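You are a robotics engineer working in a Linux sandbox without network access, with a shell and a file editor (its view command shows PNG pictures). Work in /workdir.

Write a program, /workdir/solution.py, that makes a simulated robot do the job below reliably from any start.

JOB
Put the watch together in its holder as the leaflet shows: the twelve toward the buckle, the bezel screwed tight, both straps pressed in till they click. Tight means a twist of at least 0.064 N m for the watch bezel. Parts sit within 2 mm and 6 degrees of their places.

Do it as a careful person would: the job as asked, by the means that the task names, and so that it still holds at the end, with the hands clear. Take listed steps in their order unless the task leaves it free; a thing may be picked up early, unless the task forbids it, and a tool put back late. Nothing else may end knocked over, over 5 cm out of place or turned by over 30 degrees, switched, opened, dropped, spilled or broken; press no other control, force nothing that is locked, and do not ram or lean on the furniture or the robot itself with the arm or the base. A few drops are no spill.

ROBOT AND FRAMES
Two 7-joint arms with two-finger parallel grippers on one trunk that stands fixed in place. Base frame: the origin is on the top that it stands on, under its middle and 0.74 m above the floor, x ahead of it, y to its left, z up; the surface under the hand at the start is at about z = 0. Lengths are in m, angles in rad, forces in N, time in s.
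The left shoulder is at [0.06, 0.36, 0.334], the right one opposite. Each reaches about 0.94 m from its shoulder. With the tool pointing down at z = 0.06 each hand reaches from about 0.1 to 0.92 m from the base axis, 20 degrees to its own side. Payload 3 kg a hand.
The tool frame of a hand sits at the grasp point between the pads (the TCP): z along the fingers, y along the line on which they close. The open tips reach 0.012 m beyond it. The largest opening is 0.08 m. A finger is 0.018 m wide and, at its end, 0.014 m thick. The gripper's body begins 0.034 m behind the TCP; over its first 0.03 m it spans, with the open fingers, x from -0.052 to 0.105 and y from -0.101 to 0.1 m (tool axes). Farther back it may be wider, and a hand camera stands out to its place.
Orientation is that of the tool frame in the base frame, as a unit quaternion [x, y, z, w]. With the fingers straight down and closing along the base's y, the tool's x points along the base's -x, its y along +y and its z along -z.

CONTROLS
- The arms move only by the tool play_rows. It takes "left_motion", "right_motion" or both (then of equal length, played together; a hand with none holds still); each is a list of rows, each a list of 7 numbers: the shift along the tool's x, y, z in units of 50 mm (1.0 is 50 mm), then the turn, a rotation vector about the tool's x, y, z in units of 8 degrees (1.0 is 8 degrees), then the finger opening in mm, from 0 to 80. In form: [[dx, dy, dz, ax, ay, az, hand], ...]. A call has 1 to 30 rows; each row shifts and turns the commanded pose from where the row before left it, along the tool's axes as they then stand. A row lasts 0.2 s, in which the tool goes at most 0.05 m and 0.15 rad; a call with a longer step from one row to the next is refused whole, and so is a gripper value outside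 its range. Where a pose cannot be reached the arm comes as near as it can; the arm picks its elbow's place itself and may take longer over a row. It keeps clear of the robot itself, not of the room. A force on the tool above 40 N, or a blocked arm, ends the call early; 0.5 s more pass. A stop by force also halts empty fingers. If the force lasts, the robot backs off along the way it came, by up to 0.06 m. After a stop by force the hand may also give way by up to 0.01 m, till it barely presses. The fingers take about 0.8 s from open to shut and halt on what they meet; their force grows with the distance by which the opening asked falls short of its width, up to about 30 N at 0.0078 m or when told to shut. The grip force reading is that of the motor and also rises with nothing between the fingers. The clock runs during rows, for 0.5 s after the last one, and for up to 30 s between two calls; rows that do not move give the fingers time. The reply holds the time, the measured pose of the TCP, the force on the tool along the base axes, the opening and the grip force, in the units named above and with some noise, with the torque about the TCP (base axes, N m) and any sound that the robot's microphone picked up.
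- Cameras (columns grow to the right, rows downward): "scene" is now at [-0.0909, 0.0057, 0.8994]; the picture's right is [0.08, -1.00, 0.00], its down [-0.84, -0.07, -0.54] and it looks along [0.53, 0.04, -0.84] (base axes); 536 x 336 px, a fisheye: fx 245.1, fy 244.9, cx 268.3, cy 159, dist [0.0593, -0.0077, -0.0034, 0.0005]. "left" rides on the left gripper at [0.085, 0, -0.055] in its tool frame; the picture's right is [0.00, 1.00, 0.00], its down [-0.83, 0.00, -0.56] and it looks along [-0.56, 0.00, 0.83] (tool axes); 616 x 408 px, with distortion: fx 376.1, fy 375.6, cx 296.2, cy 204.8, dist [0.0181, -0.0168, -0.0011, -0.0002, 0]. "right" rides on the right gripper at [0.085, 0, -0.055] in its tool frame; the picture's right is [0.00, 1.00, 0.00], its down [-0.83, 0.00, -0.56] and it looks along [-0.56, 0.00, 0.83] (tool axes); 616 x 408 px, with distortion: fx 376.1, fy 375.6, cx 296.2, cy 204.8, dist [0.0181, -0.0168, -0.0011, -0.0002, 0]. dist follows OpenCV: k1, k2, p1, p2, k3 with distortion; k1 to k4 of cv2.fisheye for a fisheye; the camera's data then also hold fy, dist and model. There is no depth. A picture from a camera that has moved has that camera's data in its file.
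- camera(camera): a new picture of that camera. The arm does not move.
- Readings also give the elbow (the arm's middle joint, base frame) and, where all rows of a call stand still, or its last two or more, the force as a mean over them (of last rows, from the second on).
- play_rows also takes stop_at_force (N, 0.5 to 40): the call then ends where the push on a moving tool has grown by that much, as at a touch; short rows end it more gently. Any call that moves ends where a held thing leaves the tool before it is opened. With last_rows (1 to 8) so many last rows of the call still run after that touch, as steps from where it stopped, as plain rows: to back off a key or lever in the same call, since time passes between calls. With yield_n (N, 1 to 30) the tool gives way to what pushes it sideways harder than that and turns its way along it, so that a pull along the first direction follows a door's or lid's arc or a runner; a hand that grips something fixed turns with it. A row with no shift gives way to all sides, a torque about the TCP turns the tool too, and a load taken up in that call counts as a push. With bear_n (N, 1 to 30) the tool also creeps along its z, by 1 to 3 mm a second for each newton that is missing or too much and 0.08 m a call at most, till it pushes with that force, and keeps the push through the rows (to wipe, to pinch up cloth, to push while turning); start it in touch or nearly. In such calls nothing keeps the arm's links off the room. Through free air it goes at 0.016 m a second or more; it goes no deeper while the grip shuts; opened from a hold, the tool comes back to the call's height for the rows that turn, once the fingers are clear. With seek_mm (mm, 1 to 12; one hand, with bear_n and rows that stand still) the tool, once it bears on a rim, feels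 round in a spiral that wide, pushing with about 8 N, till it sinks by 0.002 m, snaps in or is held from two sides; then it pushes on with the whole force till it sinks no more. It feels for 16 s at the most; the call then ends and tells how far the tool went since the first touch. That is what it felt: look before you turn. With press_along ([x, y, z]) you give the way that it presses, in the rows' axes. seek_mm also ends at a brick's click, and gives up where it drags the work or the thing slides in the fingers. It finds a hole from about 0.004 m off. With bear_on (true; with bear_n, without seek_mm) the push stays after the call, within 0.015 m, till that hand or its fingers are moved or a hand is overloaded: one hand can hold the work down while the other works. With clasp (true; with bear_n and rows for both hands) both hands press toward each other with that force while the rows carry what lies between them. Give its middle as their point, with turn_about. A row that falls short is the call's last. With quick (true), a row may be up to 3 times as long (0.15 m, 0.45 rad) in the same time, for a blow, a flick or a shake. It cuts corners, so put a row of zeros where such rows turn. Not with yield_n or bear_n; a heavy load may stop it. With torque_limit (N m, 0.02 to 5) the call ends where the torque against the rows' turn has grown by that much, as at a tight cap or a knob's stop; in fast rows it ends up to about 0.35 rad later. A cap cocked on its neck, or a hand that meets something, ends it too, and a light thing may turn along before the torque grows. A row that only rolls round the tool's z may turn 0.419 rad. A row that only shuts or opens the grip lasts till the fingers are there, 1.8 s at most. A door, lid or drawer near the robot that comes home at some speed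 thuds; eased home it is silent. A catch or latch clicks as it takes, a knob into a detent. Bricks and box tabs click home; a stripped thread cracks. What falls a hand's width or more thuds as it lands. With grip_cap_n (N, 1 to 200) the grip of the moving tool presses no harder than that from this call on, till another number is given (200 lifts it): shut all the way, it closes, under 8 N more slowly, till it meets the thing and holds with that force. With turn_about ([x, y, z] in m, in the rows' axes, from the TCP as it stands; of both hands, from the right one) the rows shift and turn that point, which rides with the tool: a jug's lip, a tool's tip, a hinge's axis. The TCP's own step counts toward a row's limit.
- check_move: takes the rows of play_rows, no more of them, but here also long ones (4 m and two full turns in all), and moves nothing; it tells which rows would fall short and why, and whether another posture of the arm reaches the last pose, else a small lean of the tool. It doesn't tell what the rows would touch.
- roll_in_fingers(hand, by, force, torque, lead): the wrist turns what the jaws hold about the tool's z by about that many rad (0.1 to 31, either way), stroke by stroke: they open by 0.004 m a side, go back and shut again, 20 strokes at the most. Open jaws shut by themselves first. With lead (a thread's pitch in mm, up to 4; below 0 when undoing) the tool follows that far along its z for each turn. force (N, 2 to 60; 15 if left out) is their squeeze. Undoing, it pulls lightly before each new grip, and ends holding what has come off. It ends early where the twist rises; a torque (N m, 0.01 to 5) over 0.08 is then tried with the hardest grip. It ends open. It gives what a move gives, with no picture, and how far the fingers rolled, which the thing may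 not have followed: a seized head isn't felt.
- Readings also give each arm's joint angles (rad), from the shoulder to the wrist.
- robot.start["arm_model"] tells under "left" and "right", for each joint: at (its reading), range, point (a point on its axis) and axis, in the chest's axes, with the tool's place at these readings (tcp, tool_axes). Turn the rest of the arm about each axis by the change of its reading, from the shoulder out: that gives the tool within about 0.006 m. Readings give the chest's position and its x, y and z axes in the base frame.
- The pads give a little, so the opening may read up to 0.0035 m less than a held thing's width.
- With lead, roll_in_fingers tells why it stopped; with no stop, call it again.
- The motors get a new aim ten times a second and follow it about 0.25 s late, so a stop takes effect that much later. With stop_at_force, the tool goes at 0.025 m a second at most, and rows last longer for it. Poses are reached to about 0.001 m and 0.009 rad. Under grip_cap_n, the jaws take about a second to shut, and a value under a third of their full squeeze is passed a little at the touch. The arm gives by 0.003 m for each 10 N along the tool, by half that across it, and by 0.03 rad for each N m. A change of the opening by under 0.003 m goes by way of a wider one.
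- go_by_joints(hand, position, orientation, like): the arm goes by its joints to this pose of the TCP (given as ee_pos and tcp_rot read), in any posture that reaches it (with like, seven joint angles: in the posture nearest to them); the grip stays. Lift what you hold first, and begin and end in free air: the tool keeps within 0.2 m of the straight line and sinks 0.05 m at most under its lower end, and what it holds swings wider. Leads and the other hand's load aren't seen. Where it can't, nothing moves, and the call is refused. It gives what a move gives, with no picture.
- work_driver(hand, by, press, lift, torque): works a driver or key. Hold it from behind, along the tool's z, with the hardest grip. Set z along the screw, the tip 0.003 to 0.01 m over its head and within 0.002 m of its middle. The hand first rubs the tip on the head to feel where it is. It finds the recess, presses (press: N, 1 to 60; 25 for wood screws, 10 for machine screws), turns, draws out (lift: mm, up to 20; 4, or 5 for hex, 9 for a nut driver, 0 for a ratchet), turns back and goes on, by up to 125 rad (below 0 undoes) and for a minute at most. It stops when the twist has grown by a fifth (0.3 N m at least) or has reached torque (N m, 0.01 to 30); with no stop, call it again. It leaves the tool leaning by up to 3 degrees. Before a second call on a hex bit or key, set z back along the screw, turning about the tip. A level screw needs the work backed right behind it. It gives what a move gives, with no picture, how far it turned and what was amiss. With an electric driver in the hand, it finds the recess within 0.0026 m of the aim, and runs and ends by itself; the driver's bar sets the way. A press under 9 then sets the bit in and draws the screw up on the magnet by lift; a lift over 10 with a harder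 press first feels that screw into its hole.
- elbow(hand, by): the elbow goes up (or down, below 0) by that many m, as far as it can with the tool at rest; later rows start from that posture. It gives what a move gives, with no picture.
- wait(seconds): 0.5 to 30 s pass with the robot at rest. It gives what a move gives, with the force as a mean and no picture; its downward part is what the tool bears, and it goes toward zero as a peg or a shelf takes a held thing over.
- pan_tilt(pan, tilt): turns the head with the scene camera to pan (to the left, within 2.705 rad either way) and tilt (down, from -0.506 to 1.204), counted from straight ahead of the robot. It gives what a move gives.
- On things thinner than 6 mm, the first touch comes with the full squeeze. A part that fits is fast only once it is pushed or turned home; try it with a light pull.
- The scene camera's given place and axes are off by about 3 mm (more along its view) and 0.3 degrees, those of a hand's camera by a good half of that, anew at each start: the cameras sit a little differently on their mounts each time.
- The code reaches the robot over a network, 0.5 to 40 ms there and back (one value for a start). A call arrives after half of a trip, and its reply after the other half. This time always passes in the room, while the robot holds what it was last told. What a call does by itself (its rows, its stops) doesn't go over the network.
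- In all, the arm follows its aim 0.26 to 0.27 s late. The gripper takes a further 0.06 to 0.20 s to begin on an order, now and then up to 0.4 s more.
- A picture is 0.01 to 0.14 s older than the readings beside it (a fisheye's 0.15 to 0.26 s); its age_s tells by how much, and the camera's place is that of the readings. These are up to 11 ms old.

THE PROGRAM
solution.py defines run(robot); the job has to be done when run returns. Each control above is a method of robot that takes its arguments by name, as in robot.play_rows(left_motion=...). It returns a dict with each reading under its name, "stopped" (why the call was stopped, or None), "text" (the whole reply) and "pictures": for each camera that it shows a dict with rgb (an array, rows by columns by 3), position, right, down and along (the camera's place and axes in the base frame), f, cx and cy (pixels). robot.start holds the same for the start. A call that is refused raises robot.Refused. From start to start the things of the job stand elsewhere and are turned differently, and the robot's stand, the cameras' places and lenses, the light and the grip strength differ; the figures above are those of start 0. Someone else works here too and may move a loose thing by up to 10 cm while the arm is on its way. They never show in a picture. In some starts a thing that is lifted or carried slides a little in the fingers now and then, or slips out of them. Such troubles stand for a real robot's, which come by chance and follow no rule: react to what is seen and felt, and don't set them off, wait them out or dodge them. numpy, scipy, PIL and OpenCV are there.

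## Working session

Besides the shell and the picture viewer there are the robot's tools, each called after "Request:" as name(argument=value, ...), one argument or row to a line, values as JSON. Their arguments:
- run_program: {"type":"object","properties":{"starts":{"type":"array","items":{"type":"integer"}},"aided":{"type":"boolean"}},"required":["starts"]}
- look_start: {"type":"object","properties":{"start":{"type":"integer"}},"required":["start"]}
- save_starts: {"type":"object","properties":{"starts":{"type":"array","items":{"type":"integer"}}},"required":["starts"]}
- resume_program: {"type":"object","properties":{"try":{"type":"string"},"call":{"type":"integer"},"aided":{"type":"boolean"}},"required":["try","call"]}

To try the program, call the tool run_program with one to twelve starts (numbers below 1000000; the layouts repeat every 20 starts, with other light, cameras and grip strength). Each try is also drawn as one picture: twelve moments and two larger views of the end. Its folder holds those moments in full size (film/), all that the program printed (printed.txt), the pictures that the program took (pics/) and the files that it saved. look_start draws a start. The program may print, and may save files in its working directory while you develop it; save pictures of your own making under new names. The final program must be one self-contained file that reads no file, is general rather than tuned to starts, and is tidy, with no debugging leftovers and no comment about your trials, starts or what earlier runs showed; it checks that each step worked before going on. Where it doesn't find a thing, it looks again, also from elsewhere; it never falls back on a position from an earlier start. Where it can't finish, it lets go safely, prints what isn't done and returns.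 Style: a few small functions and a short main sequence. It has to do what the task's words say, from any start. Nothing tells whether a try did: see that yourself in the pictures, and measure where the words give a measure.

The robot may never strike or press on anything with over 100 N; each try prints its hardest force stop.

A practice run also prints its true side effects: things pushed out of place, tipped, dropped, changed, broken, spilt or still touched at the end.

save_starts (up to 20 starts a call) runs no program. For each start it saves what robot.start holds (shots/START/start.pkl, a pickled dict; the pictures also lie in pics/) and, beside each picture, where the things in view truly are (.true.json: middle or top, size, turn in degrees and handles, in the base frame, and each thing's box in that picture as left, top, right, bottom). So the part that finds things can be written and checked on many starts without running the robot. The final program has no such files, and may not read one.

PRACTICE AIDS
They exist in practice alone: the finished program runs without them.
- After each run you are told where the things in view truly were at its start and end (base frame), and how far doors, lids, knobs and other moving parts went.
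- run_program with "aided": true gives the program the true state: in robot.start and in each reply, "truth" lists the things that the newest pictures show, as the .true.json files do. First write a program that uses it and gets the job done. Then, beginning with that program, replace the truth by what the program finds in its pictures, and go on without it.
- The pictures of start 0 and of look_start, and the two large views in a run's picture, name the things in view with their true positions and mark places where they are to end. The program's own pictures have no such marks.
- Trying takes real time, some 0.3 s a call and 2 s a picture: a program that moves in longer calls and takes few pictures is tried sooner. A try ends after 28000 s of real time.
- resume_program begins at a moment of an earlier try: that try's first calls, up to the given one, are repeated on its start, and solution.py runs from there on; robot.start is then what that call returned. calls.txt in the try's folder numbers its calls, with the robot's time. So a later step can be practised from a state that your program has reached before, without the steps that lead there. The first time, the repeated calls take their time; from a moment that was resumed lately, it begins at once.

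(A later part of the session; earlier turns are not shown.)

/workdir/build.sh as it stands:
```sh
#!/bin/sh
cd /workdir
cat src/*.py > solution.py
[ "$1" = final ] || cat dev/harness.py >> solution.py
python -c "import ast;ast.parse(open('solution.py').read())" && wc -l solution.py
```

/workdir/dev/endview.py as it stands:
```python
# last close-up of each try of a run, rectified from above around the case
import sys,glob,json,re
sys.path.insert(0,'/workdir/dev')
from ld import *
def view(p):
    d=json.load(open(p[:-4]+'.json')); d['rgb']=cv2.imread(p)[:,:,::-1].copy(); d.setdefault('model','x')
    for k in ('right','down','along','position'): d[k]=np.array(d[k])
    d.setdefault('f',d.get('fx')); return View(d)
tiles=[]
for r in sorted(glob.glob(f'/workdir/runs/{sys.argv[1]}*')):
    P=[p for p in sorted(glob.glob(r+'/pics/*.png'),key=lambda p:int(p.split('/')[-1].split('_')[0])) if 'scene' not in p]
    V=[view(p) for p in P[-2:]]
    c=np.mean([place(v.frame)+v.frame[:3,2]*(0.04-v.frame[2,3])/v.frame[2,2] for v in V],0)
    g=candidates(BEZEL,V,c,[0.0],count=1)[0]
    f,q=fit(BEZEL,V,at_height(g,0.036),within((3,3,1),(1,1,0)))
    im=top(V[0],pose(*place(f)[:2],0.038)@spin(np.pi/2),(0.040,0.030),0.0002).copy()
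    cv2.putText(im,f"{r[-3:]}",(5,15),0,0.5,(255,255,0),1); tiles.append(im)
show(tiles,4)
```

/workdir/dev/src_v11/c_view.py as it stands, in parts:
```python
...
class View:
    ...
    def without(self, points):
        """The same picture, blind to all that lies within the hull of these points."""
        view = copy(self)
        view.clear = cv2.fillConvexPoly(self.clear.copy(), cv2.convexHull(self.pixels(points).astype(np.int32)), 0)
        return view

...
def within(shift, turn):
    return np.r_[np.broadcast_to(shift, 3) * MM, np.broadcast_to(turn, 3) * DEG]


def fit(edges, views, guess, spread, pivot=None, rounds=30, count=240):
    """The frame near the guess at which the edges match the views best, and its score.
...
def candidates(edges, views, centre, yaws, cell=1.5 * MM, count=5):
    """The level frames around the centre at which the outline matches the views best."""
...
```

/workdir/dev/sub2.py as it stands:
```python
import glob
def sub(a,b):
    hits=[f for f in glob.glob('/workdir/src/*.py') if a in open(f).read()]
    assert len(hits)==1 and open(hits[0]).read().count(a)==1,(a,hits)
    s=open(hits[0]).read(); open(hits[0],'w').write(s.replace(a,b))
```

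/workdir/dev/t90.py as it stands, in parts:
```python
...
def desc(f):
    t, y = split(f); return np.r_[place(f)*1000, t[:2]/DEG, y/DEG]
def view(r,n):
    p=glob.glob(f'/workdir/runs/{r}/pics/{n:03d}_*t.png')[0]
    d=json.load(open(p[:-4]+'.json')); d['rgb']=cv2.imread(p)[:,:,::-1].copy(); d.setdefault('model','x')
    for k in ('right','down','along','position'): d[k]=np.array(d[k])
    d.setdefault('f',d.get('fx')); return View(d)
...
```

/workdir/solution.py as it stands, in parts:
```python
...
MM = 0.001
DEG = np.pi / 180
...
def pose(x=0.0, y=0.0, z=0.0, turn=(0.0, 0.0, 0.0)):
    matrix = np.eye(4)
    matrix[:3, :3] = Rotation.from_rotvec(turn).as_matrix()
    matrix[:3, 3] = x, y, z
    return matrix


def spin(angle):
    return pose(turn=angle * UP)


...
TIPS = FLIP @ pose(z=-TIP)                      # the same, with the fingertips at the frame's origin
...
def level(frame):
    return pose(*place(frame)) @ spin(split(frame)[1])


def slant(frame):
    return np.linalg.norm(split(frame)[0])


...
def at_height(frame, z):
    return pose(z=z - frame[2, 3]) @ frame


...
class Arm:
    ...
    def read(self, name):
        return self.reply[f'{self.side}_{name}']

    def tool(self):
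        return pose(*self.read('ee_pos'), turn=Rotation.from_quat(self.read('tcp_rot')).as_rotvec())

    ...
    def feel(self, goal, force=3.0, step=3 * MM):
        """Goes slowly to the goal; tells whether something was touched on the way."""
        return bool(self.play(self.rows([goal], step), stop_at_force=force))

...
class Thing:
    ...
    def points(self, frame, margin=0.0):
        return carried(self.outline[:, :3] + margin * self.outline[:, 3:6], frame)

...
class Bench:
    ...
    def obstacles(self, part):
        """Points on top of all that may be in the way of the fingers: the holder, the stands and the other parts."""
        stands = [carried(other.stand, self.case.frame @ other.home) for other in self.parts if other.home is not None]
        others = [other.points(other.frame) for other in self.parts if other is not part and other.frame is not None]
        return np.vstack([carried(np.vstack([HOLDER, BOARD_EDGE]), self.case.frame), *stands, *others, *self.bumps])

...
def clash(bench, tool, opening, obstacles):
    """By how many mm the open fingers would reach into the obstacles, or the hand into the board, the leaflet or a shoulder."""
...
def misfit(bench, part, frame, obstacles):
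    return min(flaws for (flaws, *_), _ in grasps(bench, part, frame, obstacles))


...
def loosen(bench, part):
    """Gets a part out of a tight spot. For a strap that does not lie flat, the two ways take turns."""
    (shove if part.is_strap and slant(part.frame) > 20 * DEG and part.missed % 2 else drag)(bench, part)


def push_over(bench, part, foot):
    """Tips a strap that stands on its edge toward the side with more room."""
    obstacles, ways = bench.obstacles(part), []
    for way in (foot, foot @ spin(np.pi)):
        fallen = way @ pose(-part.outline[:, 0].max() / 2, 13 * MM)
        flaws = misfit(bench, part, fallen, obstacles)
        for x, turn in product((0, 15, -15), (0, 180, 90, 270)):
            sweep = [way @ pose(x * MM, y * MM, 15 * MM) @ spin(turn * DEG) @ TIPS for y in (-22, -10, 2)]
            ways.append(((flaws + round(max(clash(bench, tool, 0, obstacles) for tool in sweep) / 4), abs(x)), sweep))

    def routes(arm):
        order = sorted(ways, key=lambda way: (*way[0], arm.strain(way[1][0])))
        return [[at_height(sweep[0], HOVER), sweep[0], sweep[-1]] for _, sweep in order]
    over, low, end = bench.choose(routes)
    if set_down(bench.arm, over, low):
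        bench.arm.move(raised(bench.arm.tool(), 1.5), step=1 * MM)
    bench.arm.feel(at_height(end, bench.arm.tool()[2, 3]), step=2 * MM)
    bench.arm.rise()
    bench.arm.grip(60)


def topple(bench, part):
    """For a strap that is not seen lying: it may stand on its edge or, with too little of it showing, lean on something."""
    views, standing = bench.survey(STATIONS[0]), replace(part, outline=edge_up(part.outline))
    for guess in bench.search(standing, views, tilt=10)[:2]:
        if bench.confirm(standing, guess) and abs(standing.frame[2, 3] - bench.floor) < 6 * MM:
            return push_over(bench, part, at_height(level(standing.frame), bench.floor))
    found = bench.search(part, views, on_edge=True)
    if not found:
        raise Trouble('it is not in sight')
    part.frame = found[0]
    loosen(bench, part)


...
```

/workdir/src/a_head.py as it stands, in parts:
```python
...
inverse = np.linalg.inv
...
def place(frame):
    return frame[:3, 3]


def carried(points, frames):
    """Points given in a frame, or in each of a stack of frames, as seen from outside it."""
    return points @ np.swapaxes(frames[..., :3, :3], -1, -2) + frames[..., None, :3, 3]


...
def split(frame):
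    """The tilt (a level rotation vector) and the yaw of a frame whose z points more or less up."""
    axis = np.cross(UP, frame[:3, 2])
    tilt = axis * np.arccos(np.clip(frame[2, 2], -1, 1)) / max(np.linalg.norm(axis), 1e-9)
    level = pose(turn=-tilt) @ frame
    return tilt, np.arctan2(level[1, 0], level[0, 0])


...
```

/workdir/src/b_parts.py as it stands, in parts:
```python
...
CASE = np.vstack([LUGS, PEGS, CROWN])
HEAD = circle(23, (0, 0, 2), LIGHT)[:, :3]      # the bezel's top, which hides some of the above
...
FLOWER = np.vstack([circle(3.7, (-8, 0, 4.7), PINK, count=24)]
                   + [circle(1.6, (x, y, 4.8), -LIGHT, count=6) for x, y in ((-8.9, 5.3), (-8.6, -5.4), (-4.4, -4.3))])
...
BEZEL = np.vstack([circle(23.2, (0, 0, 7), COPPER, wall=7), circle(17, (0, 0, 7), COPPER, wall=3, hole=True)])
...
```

```bash
cd /workdir; d=$(ls -dt runs/* | head -1); echo $d; cut -c1-200 $d/log.txt | head -90
```

```text
runs/085_start535
[  0    0s]   fit OPEN_PADS [620.7   3.1 367.4  -0.1  -0.    0.1] q=0.97 moved [ 0.2 -1.2 -1.1] [-0.1 -0.   0.1] q0=0.52
[  0    0s]   fit OPEN_PADS [457.  486.8 295.   -0.    0.   -0. ] q=0.95 moved [ 0.1 -0.6  4.9] [-0.  0. -0.] q0=0.26
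[  6  347s]   fit CASE [238.1 150.1  40.5   0.    0.  -89.4] q=0.72 moved [ 0.1  0.1 -0.5] [ 0.   0.   0.6] q0=0.69
[  6  347s] > topple long strap
[  6  347s] > survey
[ 12  354s] > search long strap
[ 12  354s] < search [346.8 253.3  12.8  -0.1  -5.9  91.8] [399.4 239.8  26.9   0.1  -4.9  90.1]
[ 17  360s]   fit ? [345.4 254.2   8.4  -0.6  -3.3  92.6] q=0.94 moved [-1.4  0.9 -4.4] [-0.6  2.6  0.7] q0=0.29
[ 20  363s]     settle right 1 calls, err [ 0.2  0.3  0.1] at [323.2 253.   75.9  -0.2   0.1  92.4] 
[ 21  368s]     feel right 1 calls, err [-1.7  1.3 -0.8] at [322.1 254.8  35.3  -0.2   0.1  92.4] 
[ 22  369s]     play_rows stopped in row 3 (right hand): TOUCH HEARD None [ 325.2  253.8   34.9] [-0.1, -0.2, 0.2] [-0.01, 0.04, -0.01] 0.0002 [ 0.9  0.8  0.3  1.7 -0.4  0.7 -0.2]
[ 22  369s]     feel right 1 calls, err [-0.5 22.2  0.4] at [325.2 253.8  34.9  -0.2   0.1  92.4] True
[ 24  372s]     grip 60 0.0596 0.1 [0.9, -0.6, -0.7] [0.02, -0.01, 0.01] right [ 0.8  0.7  0.4  1.7 -0.3  0.8 -0.2]
[ 24  372s] > survey
[ 30  379s] > search long strap
[ 30  379s] < search [346.9 201.8  16.3   2.3 -48.   92.1] [348.8 201.8  21.7   1.2 -48.4  94.3]
[ 35  385s]   fit LONG_STRAP [352.6 201.8  18.4   1.  -45.8  93.7] q=0.49 moved [ 5.6 -0.   2.2] [-2.3  2.2  0.6] q0=0.20
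[ 35  385s]   fit LONG_STRAP [349.5 201.6  18.4   3.8 -81.5  93.1] q=0.68 moved [ 2.6 -0.3  2.1] [  0.6 -33.6   0.4] q0=0.20
[ 35  385s] > drag long strap
[ 36  385s] > way_out long strap
[ 36  385s] < way_out [ 0.  0.] [  0.5 -10. ] [  1.1 -20. ] [  1.6 -30. ]
[ 38  390s]     settle right 1 calls, err [-0.6  0.1  0.7] at [ 344.9  253.9   75.3    0.2    0.2    3.1] 
[ 39  394s]     play_rows stopped in row 19 (right hand): TOUCH HEARD None [ 344.8  253.2   41.7] [-0.1, 0.0, 0.0] [-0.03, -0.01, -0.02] 0.0001 [ 1.1  0.8  0.1  1.7 -0.1  0.7  1.1]
[ 39  394s]     feel right 1 calls, err [ -0.4  -0.6 -30.2] at [ 344.8  253.2   41.7    0.2    0.2    3.1] True
[ 40  397s]         truth long watch strap [346. 237.  19. -88.  90.]
[ 41  399s] > is_clicked long strap
[ 47  404s]   fit CASE [238.3 150.1  40.5   0.    0.  -89.7] q=0.71 moved [ 0.2  0.  -0. ] [ 0.   0.  -0.3] q0=0.71
[ 47  404s]   fit LONG_STRAP [ 234.   173.7   28.     1.3    2.    89.2] q=0.26 moved [-4.2 -1.4 -2.5] [ 1.3  2.  -1.2] q0=-0.00
[ 47  404s] < is_clicked False
[ 52  408s]   fit LONG_STRAP [ 354.6  184.8    7.5    0.3   11.1   93.8] q=0.58 moved [  4.3  -1.7 -10.9] [  0.3  11.1   0.6] q0=0.20
[ 52  408s]   fit LONG_STRAP [ 354.4  191.5    7.4    0.7   16.4   94. ] q=0.54 moved [  4.    4.9 -11. ] [  0.8  16.4   0.8] q0=0.20
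[ 52  408s] > search long strap
[ 52  408s] < search [340.2 176.   29.   -2.1  22.3  91. ] [350.9 281.6   5.1  -3.5  13.7 -89.5]
[ 57  412s]   fit LONG_STRAP [340.  180.4  29.7  -2.7  20.6  90.9] q=0.52 moved [-0.3  4.5  0.7] [-0.6 -1.7  0.1] q0=0.52
[ 57  412s]   fit LONG_STRAP [340.1 180.6  29.4  -2.6  20.4  91.1] q=0.52 moved [-0.2  4.7  0.4] [-0.4 -1.9  0.2] q0=0.52
[ 62  415s]   fit LONG_STRAP [350.9 285.2   4.6  -4.3  11.9 -89.6] q=0.52 moved [-0.   3.6 -0.5] [-0.8 -1.8  0. ] q0=0.47
[ 62  415s]   fit LONG_STRAP [350.8 285.4   4.6  -4.3  11.6 -89.6] q=0.52 moved [-0.   3.8 -0.5] [-0.8 -2.1  0. ] q0=0.47
[ 62  415s] > search long strap
[ 62  415s] < search [350.1 183.4  18.7   3.6 -81.2  93.3] [351.3 187.7  15.6   3.5 -86.1  93.3]
[ 62  415s] > survey
[ 68  424s] > search long strap
[ 68  424s] < search [347.9 183.3  17.4   1.9 -48.1  92.8] [341.4 292.   10.1   2.4 -48.4 -89.2]
[ 73  430s]   fit LONG_STRAP [347.7 293.9   3.7  -2.2 -45.2 -86.2] q=0.38 moved [ 6.3  1.9 -6.4] [-6.4  3.2  0.3] q0=0.14
[ 73  430s]   fit LONG_STRAP [344.3 288.7  11.6   1.2 -72.8 -83.4] q=0.63 moved [ 2.9 -3.3  1.4] [ -5.9 -24.5   1.9] q0=0.14
[ 73  430s] > search long strap
[ 73  430s] < search [343.1 183.3  15.7  -1.6  80.3  92.4] [347.  183.2  14.3   1.6 -47.7  93.4]
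[ 78  435s]   fit LONG_STRAP [344.6 185.3  13.6  -3.3  79.6  91.8] q=0.51 moved [ 1.5  2.  -2.1] [-1.8 -0.7  0.9] q0=0.32
[ 78  435s]   fit LONG_STRAP [343.8 176.6   2.2  -2.3  78.1  93.5] q=0.54 moved [  0.7  -6.7 -13.5] [ 0.6 -2.1  0.7] q0=0.32
[ 78  435s] > survey
[ 84  443s] > search long strap
[ 84  443s] < search [350.3 184.1  29.2   1.5 -62.3  94.9] [350.2 183.3  27.1  -0.8 -61.9  99.6]
[ 89  449s]   fit LONG_STRAP [349.6 183.2  23.    2.1 -70.9  95.6] q=0.66 moved [-0.7 -0.9 -6.2] [-0.1 -8.6  0.5] q0=0.19
[ 89  449s] > shove long strap
[ 91  452s]     settle right 0 calls, err [-0.2  0.7  0.3] at [351.9 162.   75.7   0.1  -0.2   5.7] 
[ 92  458s]     feel right 1 calls, err [-0.5  1.7  0.2] at [ 352.1  163.    22.3    0.1    0.3    5.7] 
[ 93  460s]     play_rows stopped in row 4 (right hand): TOUCH HEARD None [ 352.   168.9   21.4] [0.2, -0.3, -0.1] [0.0, -0.01, -0.02] 0.0001 [ 1.   0.7  0.1  2.  -0.1  0.5  1. ]
[ 93  460s]         truth long watch strap [346. 240.  19. -87.  90.]
[ 93  460s]     feel right 1 calls, err [ -0.9 -60.4   1.1] at [ 352.   168.9   21.4    0.1    0.3    5.7] True
[ 94  461s] > is_clicked long strap
last seen
   watch movement: [238. 149.  34. -89.   0.]
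   watch bezel: [238. 150.  40. -90.   0.]
   buckle strap: [238.  80.  34. -90.   0.]
   long watch strap: [346. 240.  19. -87.  90.]
   open watch case: [236. 150.  35. -90.   0.]
   watch board: [288. 150.  18. -90.   0.]
   dial rim: [238. 149.  38. -89.   0.]
   watch glass: [238. 149.  40. -89.   0.]
```

```bash
cd /workdir; rm -rf dev/src_v12; cp -r src dev/src_v12; sed -n '/^# ======== experiment: go on/,$p' solution.py | sed 's/t0 > 170/t0 > 45/' > dev/tail535.py; python - <<'E'
exec(open('dev/sub2.py').read())
sub('''    obstacles, ways = bench.obstacles(part), []
    for way in (foot, foot @ spin(np.pi)):
        fallen = way @ pose(-part.outline[:, 0].max() / 2, 13 * MM)
        flaws = misfit(bench, part, fallen, obstacles)
        for x, turn in product((0, 15, -15), (0, 180, 90, 270)):
            sweep = [way @ pose(x * MM, y * MM, 15 * MM) @ spin(turn * DEG) @ TIPS for y in (-22, -10, 2)]
            ways.append(((flaws + round(max(clash(bench, tool, 0, obstacles) for tool in sweep) / 4), abs(x)), sweep))
''','''    obstacles, foot = bench.obstacles(part), at_height(level(middle), bench.floor)
    tree, ways = cKDTree(obstacles[:, :2]), []
    for way in (foot, foot @ spin(np.pi)):
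        fallen = part.points(way @ pose(-part.outline[:, 0].max() / 2, 13 * MM))
        crowd = np.sum(tree.query(fallen[:, :2])[0] < 3 * MM)
        for turn in (0, 180, 90, 270):
            sweep = [way @ pose(0, y * MM, 17.5 * MM) @ spin(turn * DEG) @ TIPS for y in (-22, -10, 4)]
            ways.append(((round(max(clash(bench, tool, 0, obstacles) for tool in sweep) / 4), crowd), sweep))
''')
sub("def push_over(bench, part, foot):","def push_over(bench, part, middle):")
sub("bench.arm.feel(at_height(end, bench.arm.tool()[2, 3]), step=2 * MM)","bench.arm.feel(at_height(end, bench.arm.tool()[2, 3]), force=6, step=2 * MM)")
sub("return push_over(bench, part, at_height(level(standing.frame), bench.floor))","return push_over(bench, part, standing.frame)")
sub('''    """Gets a part out of a tight spot. For a strap that does not lie flat, the two ways take turns."""
''','''    """Gets a part out of a tight spot. For a strap that does not lie flat, the ways to do so take turns."""
    if part.is_strap and slant(part.frame) > 65 * DEG and part.missed % 3:
        return push_over(bench, part, part.frame @ pose(x=part.outline[:, 0].max() / 2))
''')
E
./build.sh final; python -m pyflakes solution.py 2>&1 | head; ./build.sh; cat dev/tail535.py >> solution.py
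```

```text
1288 solution.py
python3.13: No module named pyflakes
1365 solution.py
```

Request:
resume_program(
  try="079_start535",
  call=278,
  aided=true,
)

```text
start 535: the program ran to its end; ended at 384 s after 28 calls; force stops 0; side effects: none; picture: runs/086_start535/film.png
truly, at the start (base frame, m): watch movement middle [0.303, 0.25, 0.026], turned -115.0 degrees; watch bezel middle [0.243, -0.018, 0.027], turned -90.0 degrees; buckle strap middle [0.367, 0.037, 0.024], turned -90.0 degrees; long watch strap middle [0.367, 0.261, 0.023], turned -90.0 degrees; watch leaflet middle [0.556, 0.201, 0.133], turned -84.0 degrees
truly, at the end (base frame, m): watch movement middle [0.238, 0.149, 0.034], turned -89.0 degrees; dial rim middle [0.238, 0.149, 0.038], turned -89.0 degrees; watch glass middle [0.238, 0.149, 0.04], turned -89.0 degrees; watch bezel middle [0.238, 0.15, 0.04], turned -90.0 degrees; buckle strap middle [0.238, 0.08, 0.034], turned -90.0 degrees; long watch strap middle [0.333, 0.254, 0.011], turned -89.0 degrees; open watch case middle [0.236, 0.15, 0.035], turned -90.0 degrees; watch board middle [0.288, 0.15, 0.018], turned -90.0 degrees; watch leaflet middle [0.556, 0.201, 0.133], turned -84.0 degrees
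timeout
False
calls 28 robot s 384 real s 53
```

```bash
cd /workdir; d=$(ls -dt runs/* | head -1); echo $d; cut -c1-170 $d/log.txt | head -40; if grep -qE "Traceback|Error" $d/printed.txt; then echo REVERTING; cp dev/src_v12/* src/; fi; ./build.sh final; cp solution.py dev/final_3.py; grep -cE "harness|open\(|pickle" solution.py
```

```text
runs/086_start535
[  0    0s]   fit OPEN_PADS [620.7   3.1 367.4  -0.1  -0.    0.1] q=0.97 moved [ 0.2 -1.2 -1.1] [-0.1 -0.   0.1] q0=0.52
[  0    0s]   fit OPEN_PADS [457.  486.8 295.   -0.    0.   -0. ] q=0.95 moved [ 0.1 -0.6  4.9] [-0.  0. -0.] q0=0.26
[  6  347s]   fit CASE [238.2 150.   40.6   0.    0.  -89.7] q=0.74 moved [ 0.2  0.  -0.4] [ 0.   0.   0.3] q0=0.72
[  6  347s] > topple long strap
[  6  347s] > survey
[ 12  354s] > search long strap
[ 12  354s] < search [345.4 254.    9.7   1.7  -5.   91.3] [343.  267.3  -7.4  -0.  -15.7  91.9]
[ 17  360s]   fit ? [344.6 254.    8.4  -0.6  -1.   92.6] q=0.95 moved [-0.8 -0.  -1.3] [-2.4  4.   1.3] q0=0.67
[ 20  365s]     settle right 1 calls, err [ 0.2  0.7 -0.1] at [366.3 255.7  76.1   0.1  -0.3   2.7] 
[ 21  370s]     feel right 1 calls, err [-0.2  0.1 -1.2] at [366.8 255.1  38.3  -0.    0.2   2.7] 
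[ 22  373s]         truth long watch strap [333. 254.  11. -89.   0.]
[ 22  373s]     feel right 1 calls, err [ 0.8  0.5  0. ] at [339.8 254.3  38.3  -0.2   0.2   2.4] 
[ 24  376s]     grip 60 0.0597 0.0 [-0.2, 0.5, -0.2] [0.0, 0.0, -0.01] right [ 1.1  0.7  0.1  1.7 -0.1  0.8  1.1]
[ 24  376s] > survey
last seen
   watch movement: [238. 149.  34. -89.   0.]
   dial rim: [238. 149.  38. -89.   0.]
   watch glass: [238. 149.  40. -89.   0.]
   watch bezel: [238. 150.  40. -90.   0.]
   buckle strap: [238.  80.  34. -90.   0.]
   long watch strap: [333. 254.  11. -89.   0.]
   open watch case: [236. 150.  35. -90.   0.]
   watch board: [288. 150.  18. -90.   0.]
1288 solution.py
0
```

Request:
run_program(
  starts=[610,611,612,613,614,615,616,617,618,619,623,624],
)

```text
start 610: the program ran to its end; ended at 700 s after 555 calls; force stops 0; side effects: none; picture: runs/087_start610/film.png
truly, at the start (base frame, m): movement spacer ring middle [0.243, 0.315, 0.025], turned -90.0 degrees; watch movement middle [0.303, 0.25, 0.026], turned -115.0 degrees; watch bezel middle [0.243, -0.018, 0.027], turned -90.0 degrees; buckle strap middle [0.367, 0.037, 0.024], turned -90.0 degrees; long watch strap middle [0.367, 0.261, 0.023], turned -90.0 degrees; watch leaflet middle [0.558, 0.08, 0.133], turned -83.0 degrees; watch board middle [0.288, 0.15, 0.018], turned -90.0 degrees; open watch case middle [0.236, 0.15, 0.035], turned -90.0 degrees
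truly, at the end (base frame, m): watch bezel middle [0.238, 0.15, 0.04], turned -82.0 degrees; buckle strap middle [0.238, 0.08, 0.034], turned -90.0 degrees; long watch strap middle [0.237, 0.228, 0.033], turned -89.0 degrees
bezel: it slipped out of the fingers
bezel: the fingers did not close on it
bezel: the fingers did not close on it
bezel: the fingers did not close on it
The watch is together.

start 611: the program ran to its end; ended at 496 s after 414 calls; force stops 0; side effects: none; picture: runs/087_start611/film.png
truly, at the start (base frame, m): watch movement middle [0.303, 0.2, 0.026], turned -115.0 degrees; watch bezel middle [0.243, -0.068, 0.027], turned -90.0 degrees; buckle strap middle [0.367, -0.013, 0.024], turned -90.0 degrees; long watch strap middle [0.367, 0.211, 0.023], turned -90.0 degrees; watch leaflet middle [0.569, 0.206, 0.133], turned -94.0 degrees; watch board middle [0.288, 0.1, 0.018], turned -90.0 degrees; cloth basket middle [0.423, -0.4, 0.04], turned -90.0 degrees; open watch case middle [0.236, 0.1, 0.035], turned -90.0 degrees
truly, at the end (base frame, m): watch bezel middle [0.241, 0.099, 0.04], turned -98.0 degrees; buckle strap middle [0.242, 0.029, 0.034], turned -88.0 degrees; long watch strap middle [0.24, 0.177, 0.033], turned -90.0 degrees
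bezel: it slipped out of the fingers
buckle strap: it slipped out of the fingers
The watch is together.

start 612: the program ran to its end; ended at 458 s after 384 calls; force stops 0; side effects: none; picture: runs/087_start612/film.png
truly, at the start (base frame, m): watch movement middle [0.303, 0.1, 0.026], turned -115.0 degrees; watch bezel middle [0.243, -0.168, 0.027], turned -90.0 degrees; buckle strap middle [0.367, -0.113, 0.024], turned -90.0 degrees; long watch strap middle [0.367, 0.111, 0.023], turned -90.0 degrees; watch leaflet middle [0.545, -0.051, 0.133], turned -97.0 degrees; cloth basket middle [0.423, -0.5, 0.04], turned -90.0 degrees; pink polishing cloth middle [0.341, -0.484, 0.04]; purple display cloth middle [0.487, -0.548, 0.034]
truly, at the end (base frame, m): watch movement middle [0.238, 0.001, 0.034], turned -89.0 degrees; dial rim middle [0.238, 0.001, 0.038], turned -89.0 degrees; watch glass middle [0.238, 0.0, 0.04], turned -88.0 degrees; watch bezel middle [0.238, 0.0, 0.04], turned -90.0 degrees; buckle strap middle [0.238, -0.07, 0.034], turned -90.0 degrees; long watch strap middle [0.239, 0.078, 0.033], turned -91.0 degrees
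buckle strap: it slipped out of the fingers
The watch is together.

start 613: the program ran to its end; ended at 399 s after 309 calls; force stops 0; side effects: none; picture: runs/087_start613/film.png
truly, at the start (base frame, m): movement spacer ring middle [0.243, 0.165, 0.025], turned -90.0 degrees; watch movement middle [0.303, 0.1, 0.026], turned -115.0 degrees; watch bezel middle [0.243, -0.168, 0.027], turned -90.0 degrees; buckle strap middle [0.367, -0.113, 0.024], turned -90.0 degrees; long watch strap middle [0.367, 0.111, 0.023], turned -90.0 degrees; watch leaflet middle [0.523, 0.013, 0.133], turned -88.0 degrees; cloth basket middle [0.423, -0.5, 0.04], turned -90.0 degrees; pink polishing cloth middle [0.341, -0.484, 0.04]; purple display cloth middle [0.487, -0.548, 0.034]
truly, at the end (base frame, m): watch movement middle [0.238, 0.001, 0.034], turned -89.0 degrees; dial rim middle [0.238, 0.001, 0.038], turned -91.0 degrees; watch glass middle [0.238, 0.001, 0.04], turned -90.0 degrees; watch bezel middle [0.238, 0.0, 0.04], turned -94.0 degrees; buckle strap middle [0.237, -0.07, 0.034], turned -91.0 degrees; long watch strap middle [0.239, 0.078, 0.033], turned -91.0 degrees
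The watch is together.

start 614: the program ran to its end; ended at 379 s after 320 calls; force stops 0; side effects: none; picture: runs/087_start614/film.png
truly, at the start (base frame, m): watch movement middle [0.303, 0.3, 0.026], turned -115.0 degrees; watch bezel middle [0.243, 0.032, 0.027], turned -90.0 degrees; buckle strap middle [0.367, 0.087, 0.024], turned -90.0 degrees; long watch strap middle [0.367, 0.311, 0.023], turned -90.0 degrees; watch leaflet middle [0.53, 0.145, 0.133], turned -86.0 degrees; watch board middle [0.288, 0.2, 0.018], turned -90.0 degrees; open watch case middle [0.236, 0.2, 0.035], turned -90.0 degrees
truly, at the end (base frame, m): watch bezel middle [0.238, 0.201, 0.04], turned -91.0 degrees; buckle strap middle [0.237, 0.131, 0.034], turned -91.0 degrees; long watch strap middle [0.238, 0.279, 0.033], turned -90.0 degrees
The watch is together.

start 615: the program ran to its end; ended at 420 s after 358 calls; force stops 0; side effects: none; picture: runs/087_start615/film.png
truly, at the start (base frame, m): watch movement middle [0.303, 0.25, 0.026], turned -115.0 degrees; watch bezel middle [0.243, -0.018, 0.027], turned -90.0 degrees; buckle strap middle [0.367, 0.037, 0.024], turned -90.0 degrees; long watch strap middle [0.367, 0.261, 0.023], turned -90.0 degrees; watch leaflet middle [0.556, 0.201, 0.133], turned -84.0 degrees; watch board middle [0.288, 0.15, 0.018], turned -90.0 degrees
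truly, at the end (base frame, m): watch bezel middle [0.238, 0.15, 0.04], turned -91.0 degrees; buckle strap middle [0.237, 0.08, 0.034], turned -91.0 degrees; long watch strap middle [0.239, 0.228, 0.033], turned -91.0 degrees
The watch is together.

start 616: the program ran to its end; ended at 417 s after 340 calls; force stops 0; side effects: none; picture: runs/087_start616/film.png
truly, at the start (base frame, m): watch movement middle [0.303, 0.1, 0.026], turned -115.0 degrees; watch bezel middle [0.243, -0.168, 0.027], turned -90.0 degrees; buckle strap middle [0.367, -0.113, 0.024], turned -90.0 degrees; long watch strap middle [0.367, 0.111, 0.023], turned -90.0 degrees; watch leaflet middle [0.543, -0.1, 0.133], turned -83.0 degrees
truly, at the end (base frame, m): watch movement middle [0.238, 0.0, 0.034], turned -88.0 degrees; dial rim middle [0.238, 0.0, 0.038], turned -90.0 degrees; watch glass middle [0.238, 0.001, 0.04], turned -87.0 degrees; watch bezel middle [0.238, 0.0, 0.04], turned -90.0 degrees; buckle strap middle [0.238, -0.069, 0.034], turned -90.0 degrees; long watch strap middle [0.239, 0.079, 0.033], turned -91.0 degrees
The watch is together.

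start 617: the program ran to its end; ended at 377 s after 287 calls; force stops 0; side effects: none; picture: runs/087_start617/film.png
truly, at the start (base frame, m): watch movement middle [0.303, 0.15, 0.026], turned -115.0 degrees; watch bezel middle [0.243, -0.118, 0.027], turned -90.0 degrees; buckle strap middle [0.367, -0.063, 0.024], turned -90.0 degrees; long watch strap middle [0.367, 0.161, 0.023], turned -90.0 degrees; watch leaflet middle [0.544, -0.025, 0.133], turned -89.0 degrees
truly, at the end (base frame, m): watch movement middle [0.238, 0.05, 0.034], turned -89.0 degrees; dial rim middle [0.238, 0.05, 0.038], turned -90.0 degrees; watch glass middle [0.238, 0.05, 0.04], turned -91.0 degrees; watch bezel middle [0.238, 0.05, 0.04], turned -90.0 degrees; buckle strap middle [0.237, -0.02, 0.034], turned -91.0 degrees; long watch strap middle [0.238, 0.128, 0.033], turned -90.0 degrees
The watch is together.

start 618: the program ran to its end; ended at 398 s after 315 calls; force stops 0; side effects: none; picture: runs/087_start618/film.png
truly, at the start (base frame, m): watch movement middle [0.253, 0.15, 0.026], turned -115.0 degrees; watch bezel middle [0.193, -0.118, 0.027], turned -90.0 degrees; buckle strap middle [0.317, -0.063, 0.024], turned -90.0 degrees; long watch strap middle [0.317, 0.161, 0.023], turned -90.0 degrees; watch leaflet middle [0.494, 0.066, 0.133], turned -97.0 degrees; watch board middle [0.238, 0.05, 0.018], turned -90.0 degrees; open watch case middle [0.186, 0.05, 0.035], turned -90.0 degrees
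truly, at the end (base frame, m): watch movement middle [0.188, 0.05, 0.034], turned -88.0 degrees; dial rim middle [0.188, 0.05, 0.038], turned -90.0 degrees; watch glass middle [0.188, 0.05, 0.04], turned -90.0 degrees; watch bezel middle [0.188, 0.05, 0.04], turned -91.0 degrees; buckle strap middle [0.187, -0.02, 0.034], turned -91.0 degrees; long watch strap middle [0.189, 0.128, 0.033], turned -91.0 degrees
The watch is together.

start 619: the program ran to its end; ended at 393 s after 303 calls; force stops 0; side effects: none; picture: runs/087_start619/film.png
truly, at the start (base frame, m): watch movement middle [0.253, 0.1, 0.026], turned -115.0 degrees; watch bezel middle [0.193, -0.168, 0.027], turned -90.0 degrees; buckle strap middle [0.317, -0.113, 0.024], turned -90.0 degrees; long watch strap middle [0.317, 0.111, 0.023], turned -90.0 degrees; watch leaflet middle [0.501, -0.048, 0.133], turned -98.0 degrees; watch board middle [0.238, 0.0, 0.018], turned -90.0 degrees; open watch case middle [0.186, 0.0, 0.035], turned -90.0 degrees
truly, at the end (base frame, m): watch movement middle [0.188, 0.0, 0.034], turned -90.0 degrees; dial rim middle [0.188, -0.001, 0.038], turned -91.0 degrees; watch glass middle [0.188, 0.0, 0.04], turned -91.0 degrees; watch bezel middle [0.188, 0.0, 0.04], turned -91.0 degrees; buckle strap middle [0.187, -0.07, 0.034], turned -91.0 degrees; long watch strap middle [0.189, 0.078, 0.033], turned -91.0 degrees
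The watch is together.

start 623: the program ran to its end; ended at 404 s after 323 calls; force stops 0; side effects: none; picture: runs/087_start623/film.png
truly, at the start (base frame, m): watch movement middle [0.253, 0.2, 0.026], turned -115.0 degrees; watch bezel middle [0.193, -0.068, 0.027], turned -90.0 degrees; buckle strap middle [0.317, -0.013, 0.024], turned -90.0 degrees; long watch strap middle [0.317, 0.211, 0.023], turned -90.0 degrees; watch leaflet middle [0.473, 0.01, 0.133], turned -87.0 degrees
truly, at the end (base frame, m): watch movement middle [0.188, 0.101, 0.034], turned -90.0 degrees; watch bezel middle [0.188, 0.101, 0.04], turned -90.0 degrees; buckle strap middle [0.187, 0.031, 0.034], turned -91.0 degrees; long watch strap middle [0.188, 0.179, 0.033], turned -90.0 degrees
The watch is together.

start 624: the program ran to its end; ended at 424 s after 347 calls; force stops 0; side effects: none; picture: runs/087_start624/film.png
truly, at the start (base frame, m): watch movement middle [0.203, 0.15, 0.026], turned -115.0 degrees; watch bezel middle [0.143, -0.118, 0.027], turned -90.0 degrees; buckle strap middle [0.267, -0.063, 0.024], turned -90.0 degrees; long watch strap middle [0.267, 0.161, 0.023], turned -90.0 degrees; watch leaflet middle [0.436, 0.111, 0.133], turned -83.0 degrees
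truly, at the end (base frame, m): watch movement middle [0.138, 0.05, 0.034], turned -89.0 degrees; dial rim middle [0.138, 0.05, 0.038], turned -89.0 degrees; watch glass middle [0.138, 0.05, 0.04], turned -89.0 degrees; watch bezel middle [0.138, 0.05, 0.04], turned -90.0 degrees; buckle strap middle [0.137, -0.02, 0.034], turned -92.0 degrees; long watch strap middle [0.138, 0.128, 0.033], turned -90.0 degrees
The watch is together.
```

```bash
cd /workdir; n=$(ls -dt runs/* | head -1 | cut -c6-8); timeout 60 python dev/endview.py $n; cmp solution.py dev/final_3.py && echo same
```

```text
same
```

View /workdir/pics/z.png

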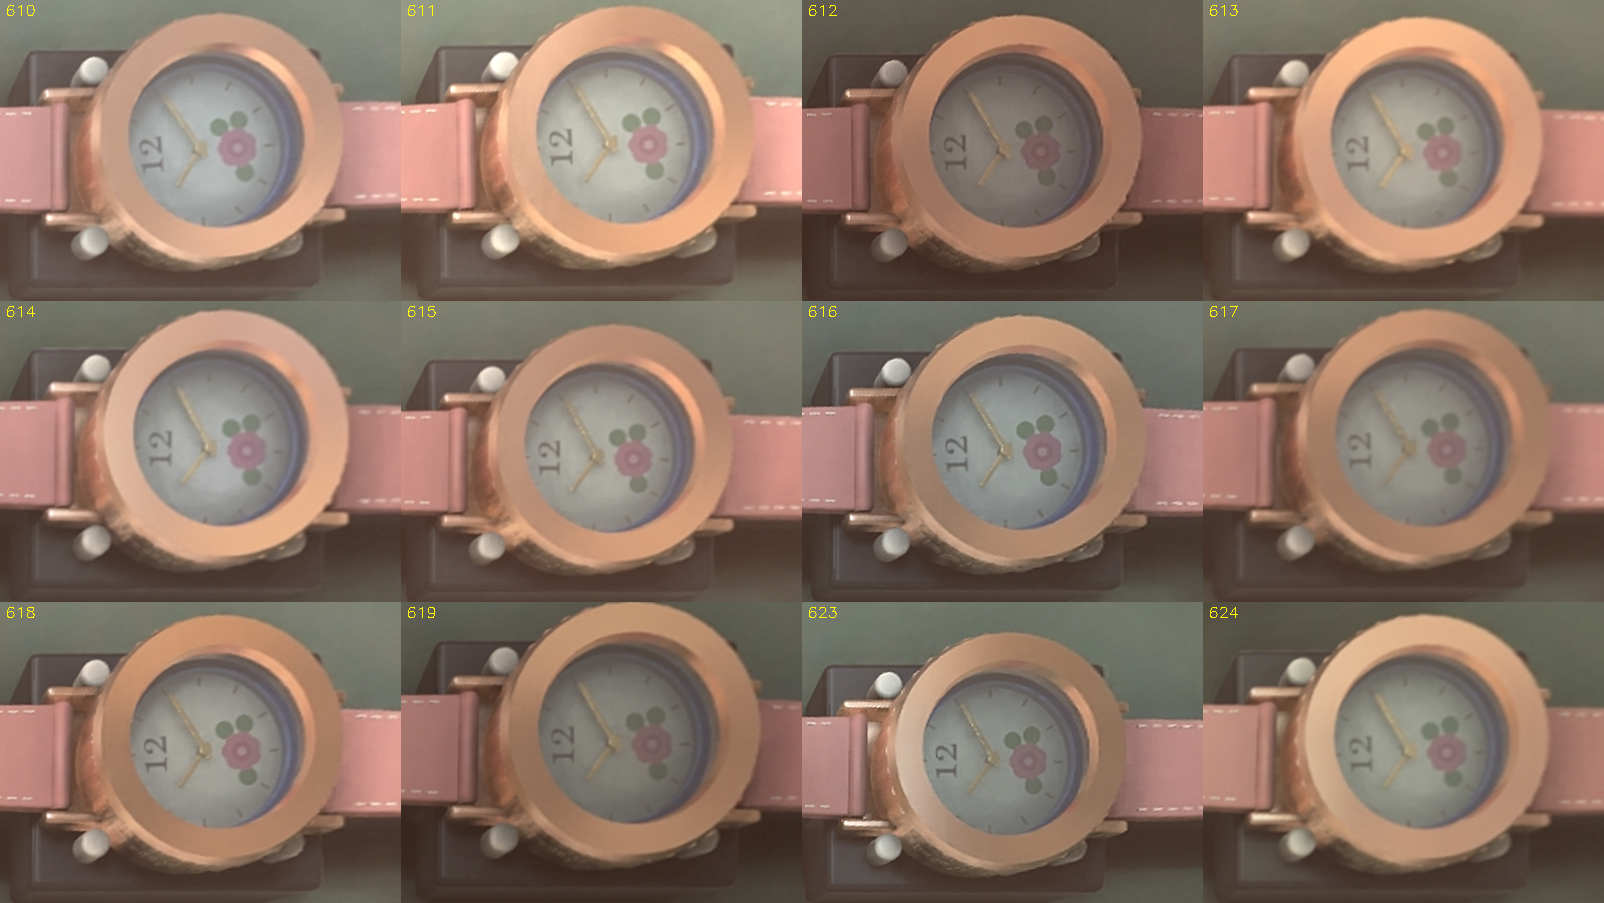

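```bash
cd /workdir; cat > dev/t91.py <<'E'
import sys; sys.path.insert(0,'/workdir/dev')
from t90 import *
for k in (610,611,612,613,614,615,616,619,623):
    r=f'087_start{k}'
    N=sorted(int(p.split('/')[-1].split('_')[0]) for p in glob.glob(f'/workdir/runs/{r}/pics/*t.png'))
    V=[view(r,n) for n in N[-2:]]
    c=np.mean([place(v.frame)+v.frame[:3,2]*(0.04-v.frame[2,3])/v.frame[2,2] for v in V],0)
    b,_=fit(BEZEL,V,at_height(candidates(BEZEL,V,c,[0.0],count=1)[0],0.036),within((3,3,3),0))
    g=pose(*place(b)+[0,0,5*MM])@spin(-np.pi/2)
    case,qc=fit(CASE,[v.without(carried(HEAD,g)) for v in V],g,within(1.5,(0,0,3)))
    d0=case@pose(z=-9*MM); out=[]
    for sh in (0.3,0.7):
        d,qd=fit(FLOWER,V,d0,within((sh,sh,1),(0,0,5)),pivot=d0); out+= [split(inverse(case)@d)[1]/DEG,qd]
    print(k,'case',desc(case)[[0,1,5]],round(qc,2),'dial skew,q',np.round(out,2),'bezel in case',(place(inverse(case)@b)*1000)[:2])
E
timeout 100 python dev/t91.py
```

```text
610 case [240.14 149.04 -89.41] 0.72 dial skew,q [3.59 0.64 3.28 0.64] bezel in case [-0.04 -0.06]
611 case [240.94  97.25 -88.98] 0.72 dial skew,q [0.67 0.65 0.56 0.66] bezel in case [ 0.31 -0.03]
612 case [237.1   -0.97 -89.91] 0.75 dial skew,q [0.3  0.57 0.15 0.58] bezel in case [-0.28 -0.01]
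613 case [239.2   -0.77 -90.61] 0.76 dial skew,q [0.5  0.61 0.76 0.61] bezel in case [-0.32 -0.06]
614 case [237.88 197.88 -90.7 ] 0.77 dial skew,q [-1.36  0.63 -0.98  0.63] bezel in case [-0.23  0.1 ]
615 case [239.43 151.53 -90.85] 0.72 dial skew,q [-0.54  0.61 -0.4   0.61] bezel in case [-0.08  0.04]
616 case [238.4   -2.67 -90.21] 0.71 dial skew,q [1.49 0.64 1.47 0.63] bezel in case [-0.22  0.01]
619 case [189.33  -4.05 -90.76] 0.75 dial skew,q [0.8  0.61 0.8  0.61] bezel in case [ 0.02 -0.06]
623 case [190.14 101.05 -90.43] 0.72 dial skew,q [ 0.33  0.58 -0.05  0.58] bezel in case [0.09 0.05]
```

View /workdir/runs/087_start611/film.png

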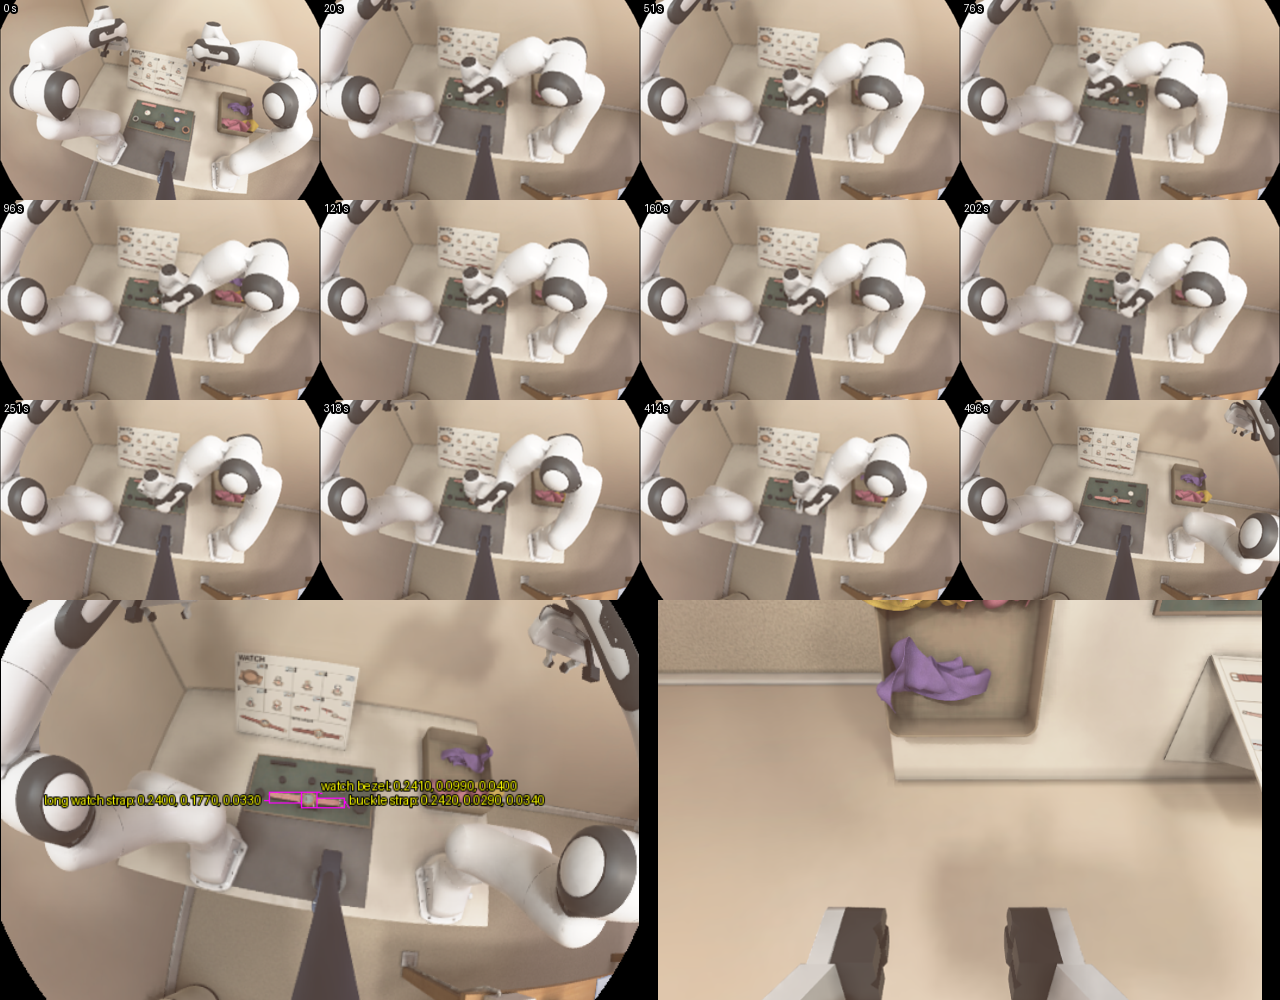

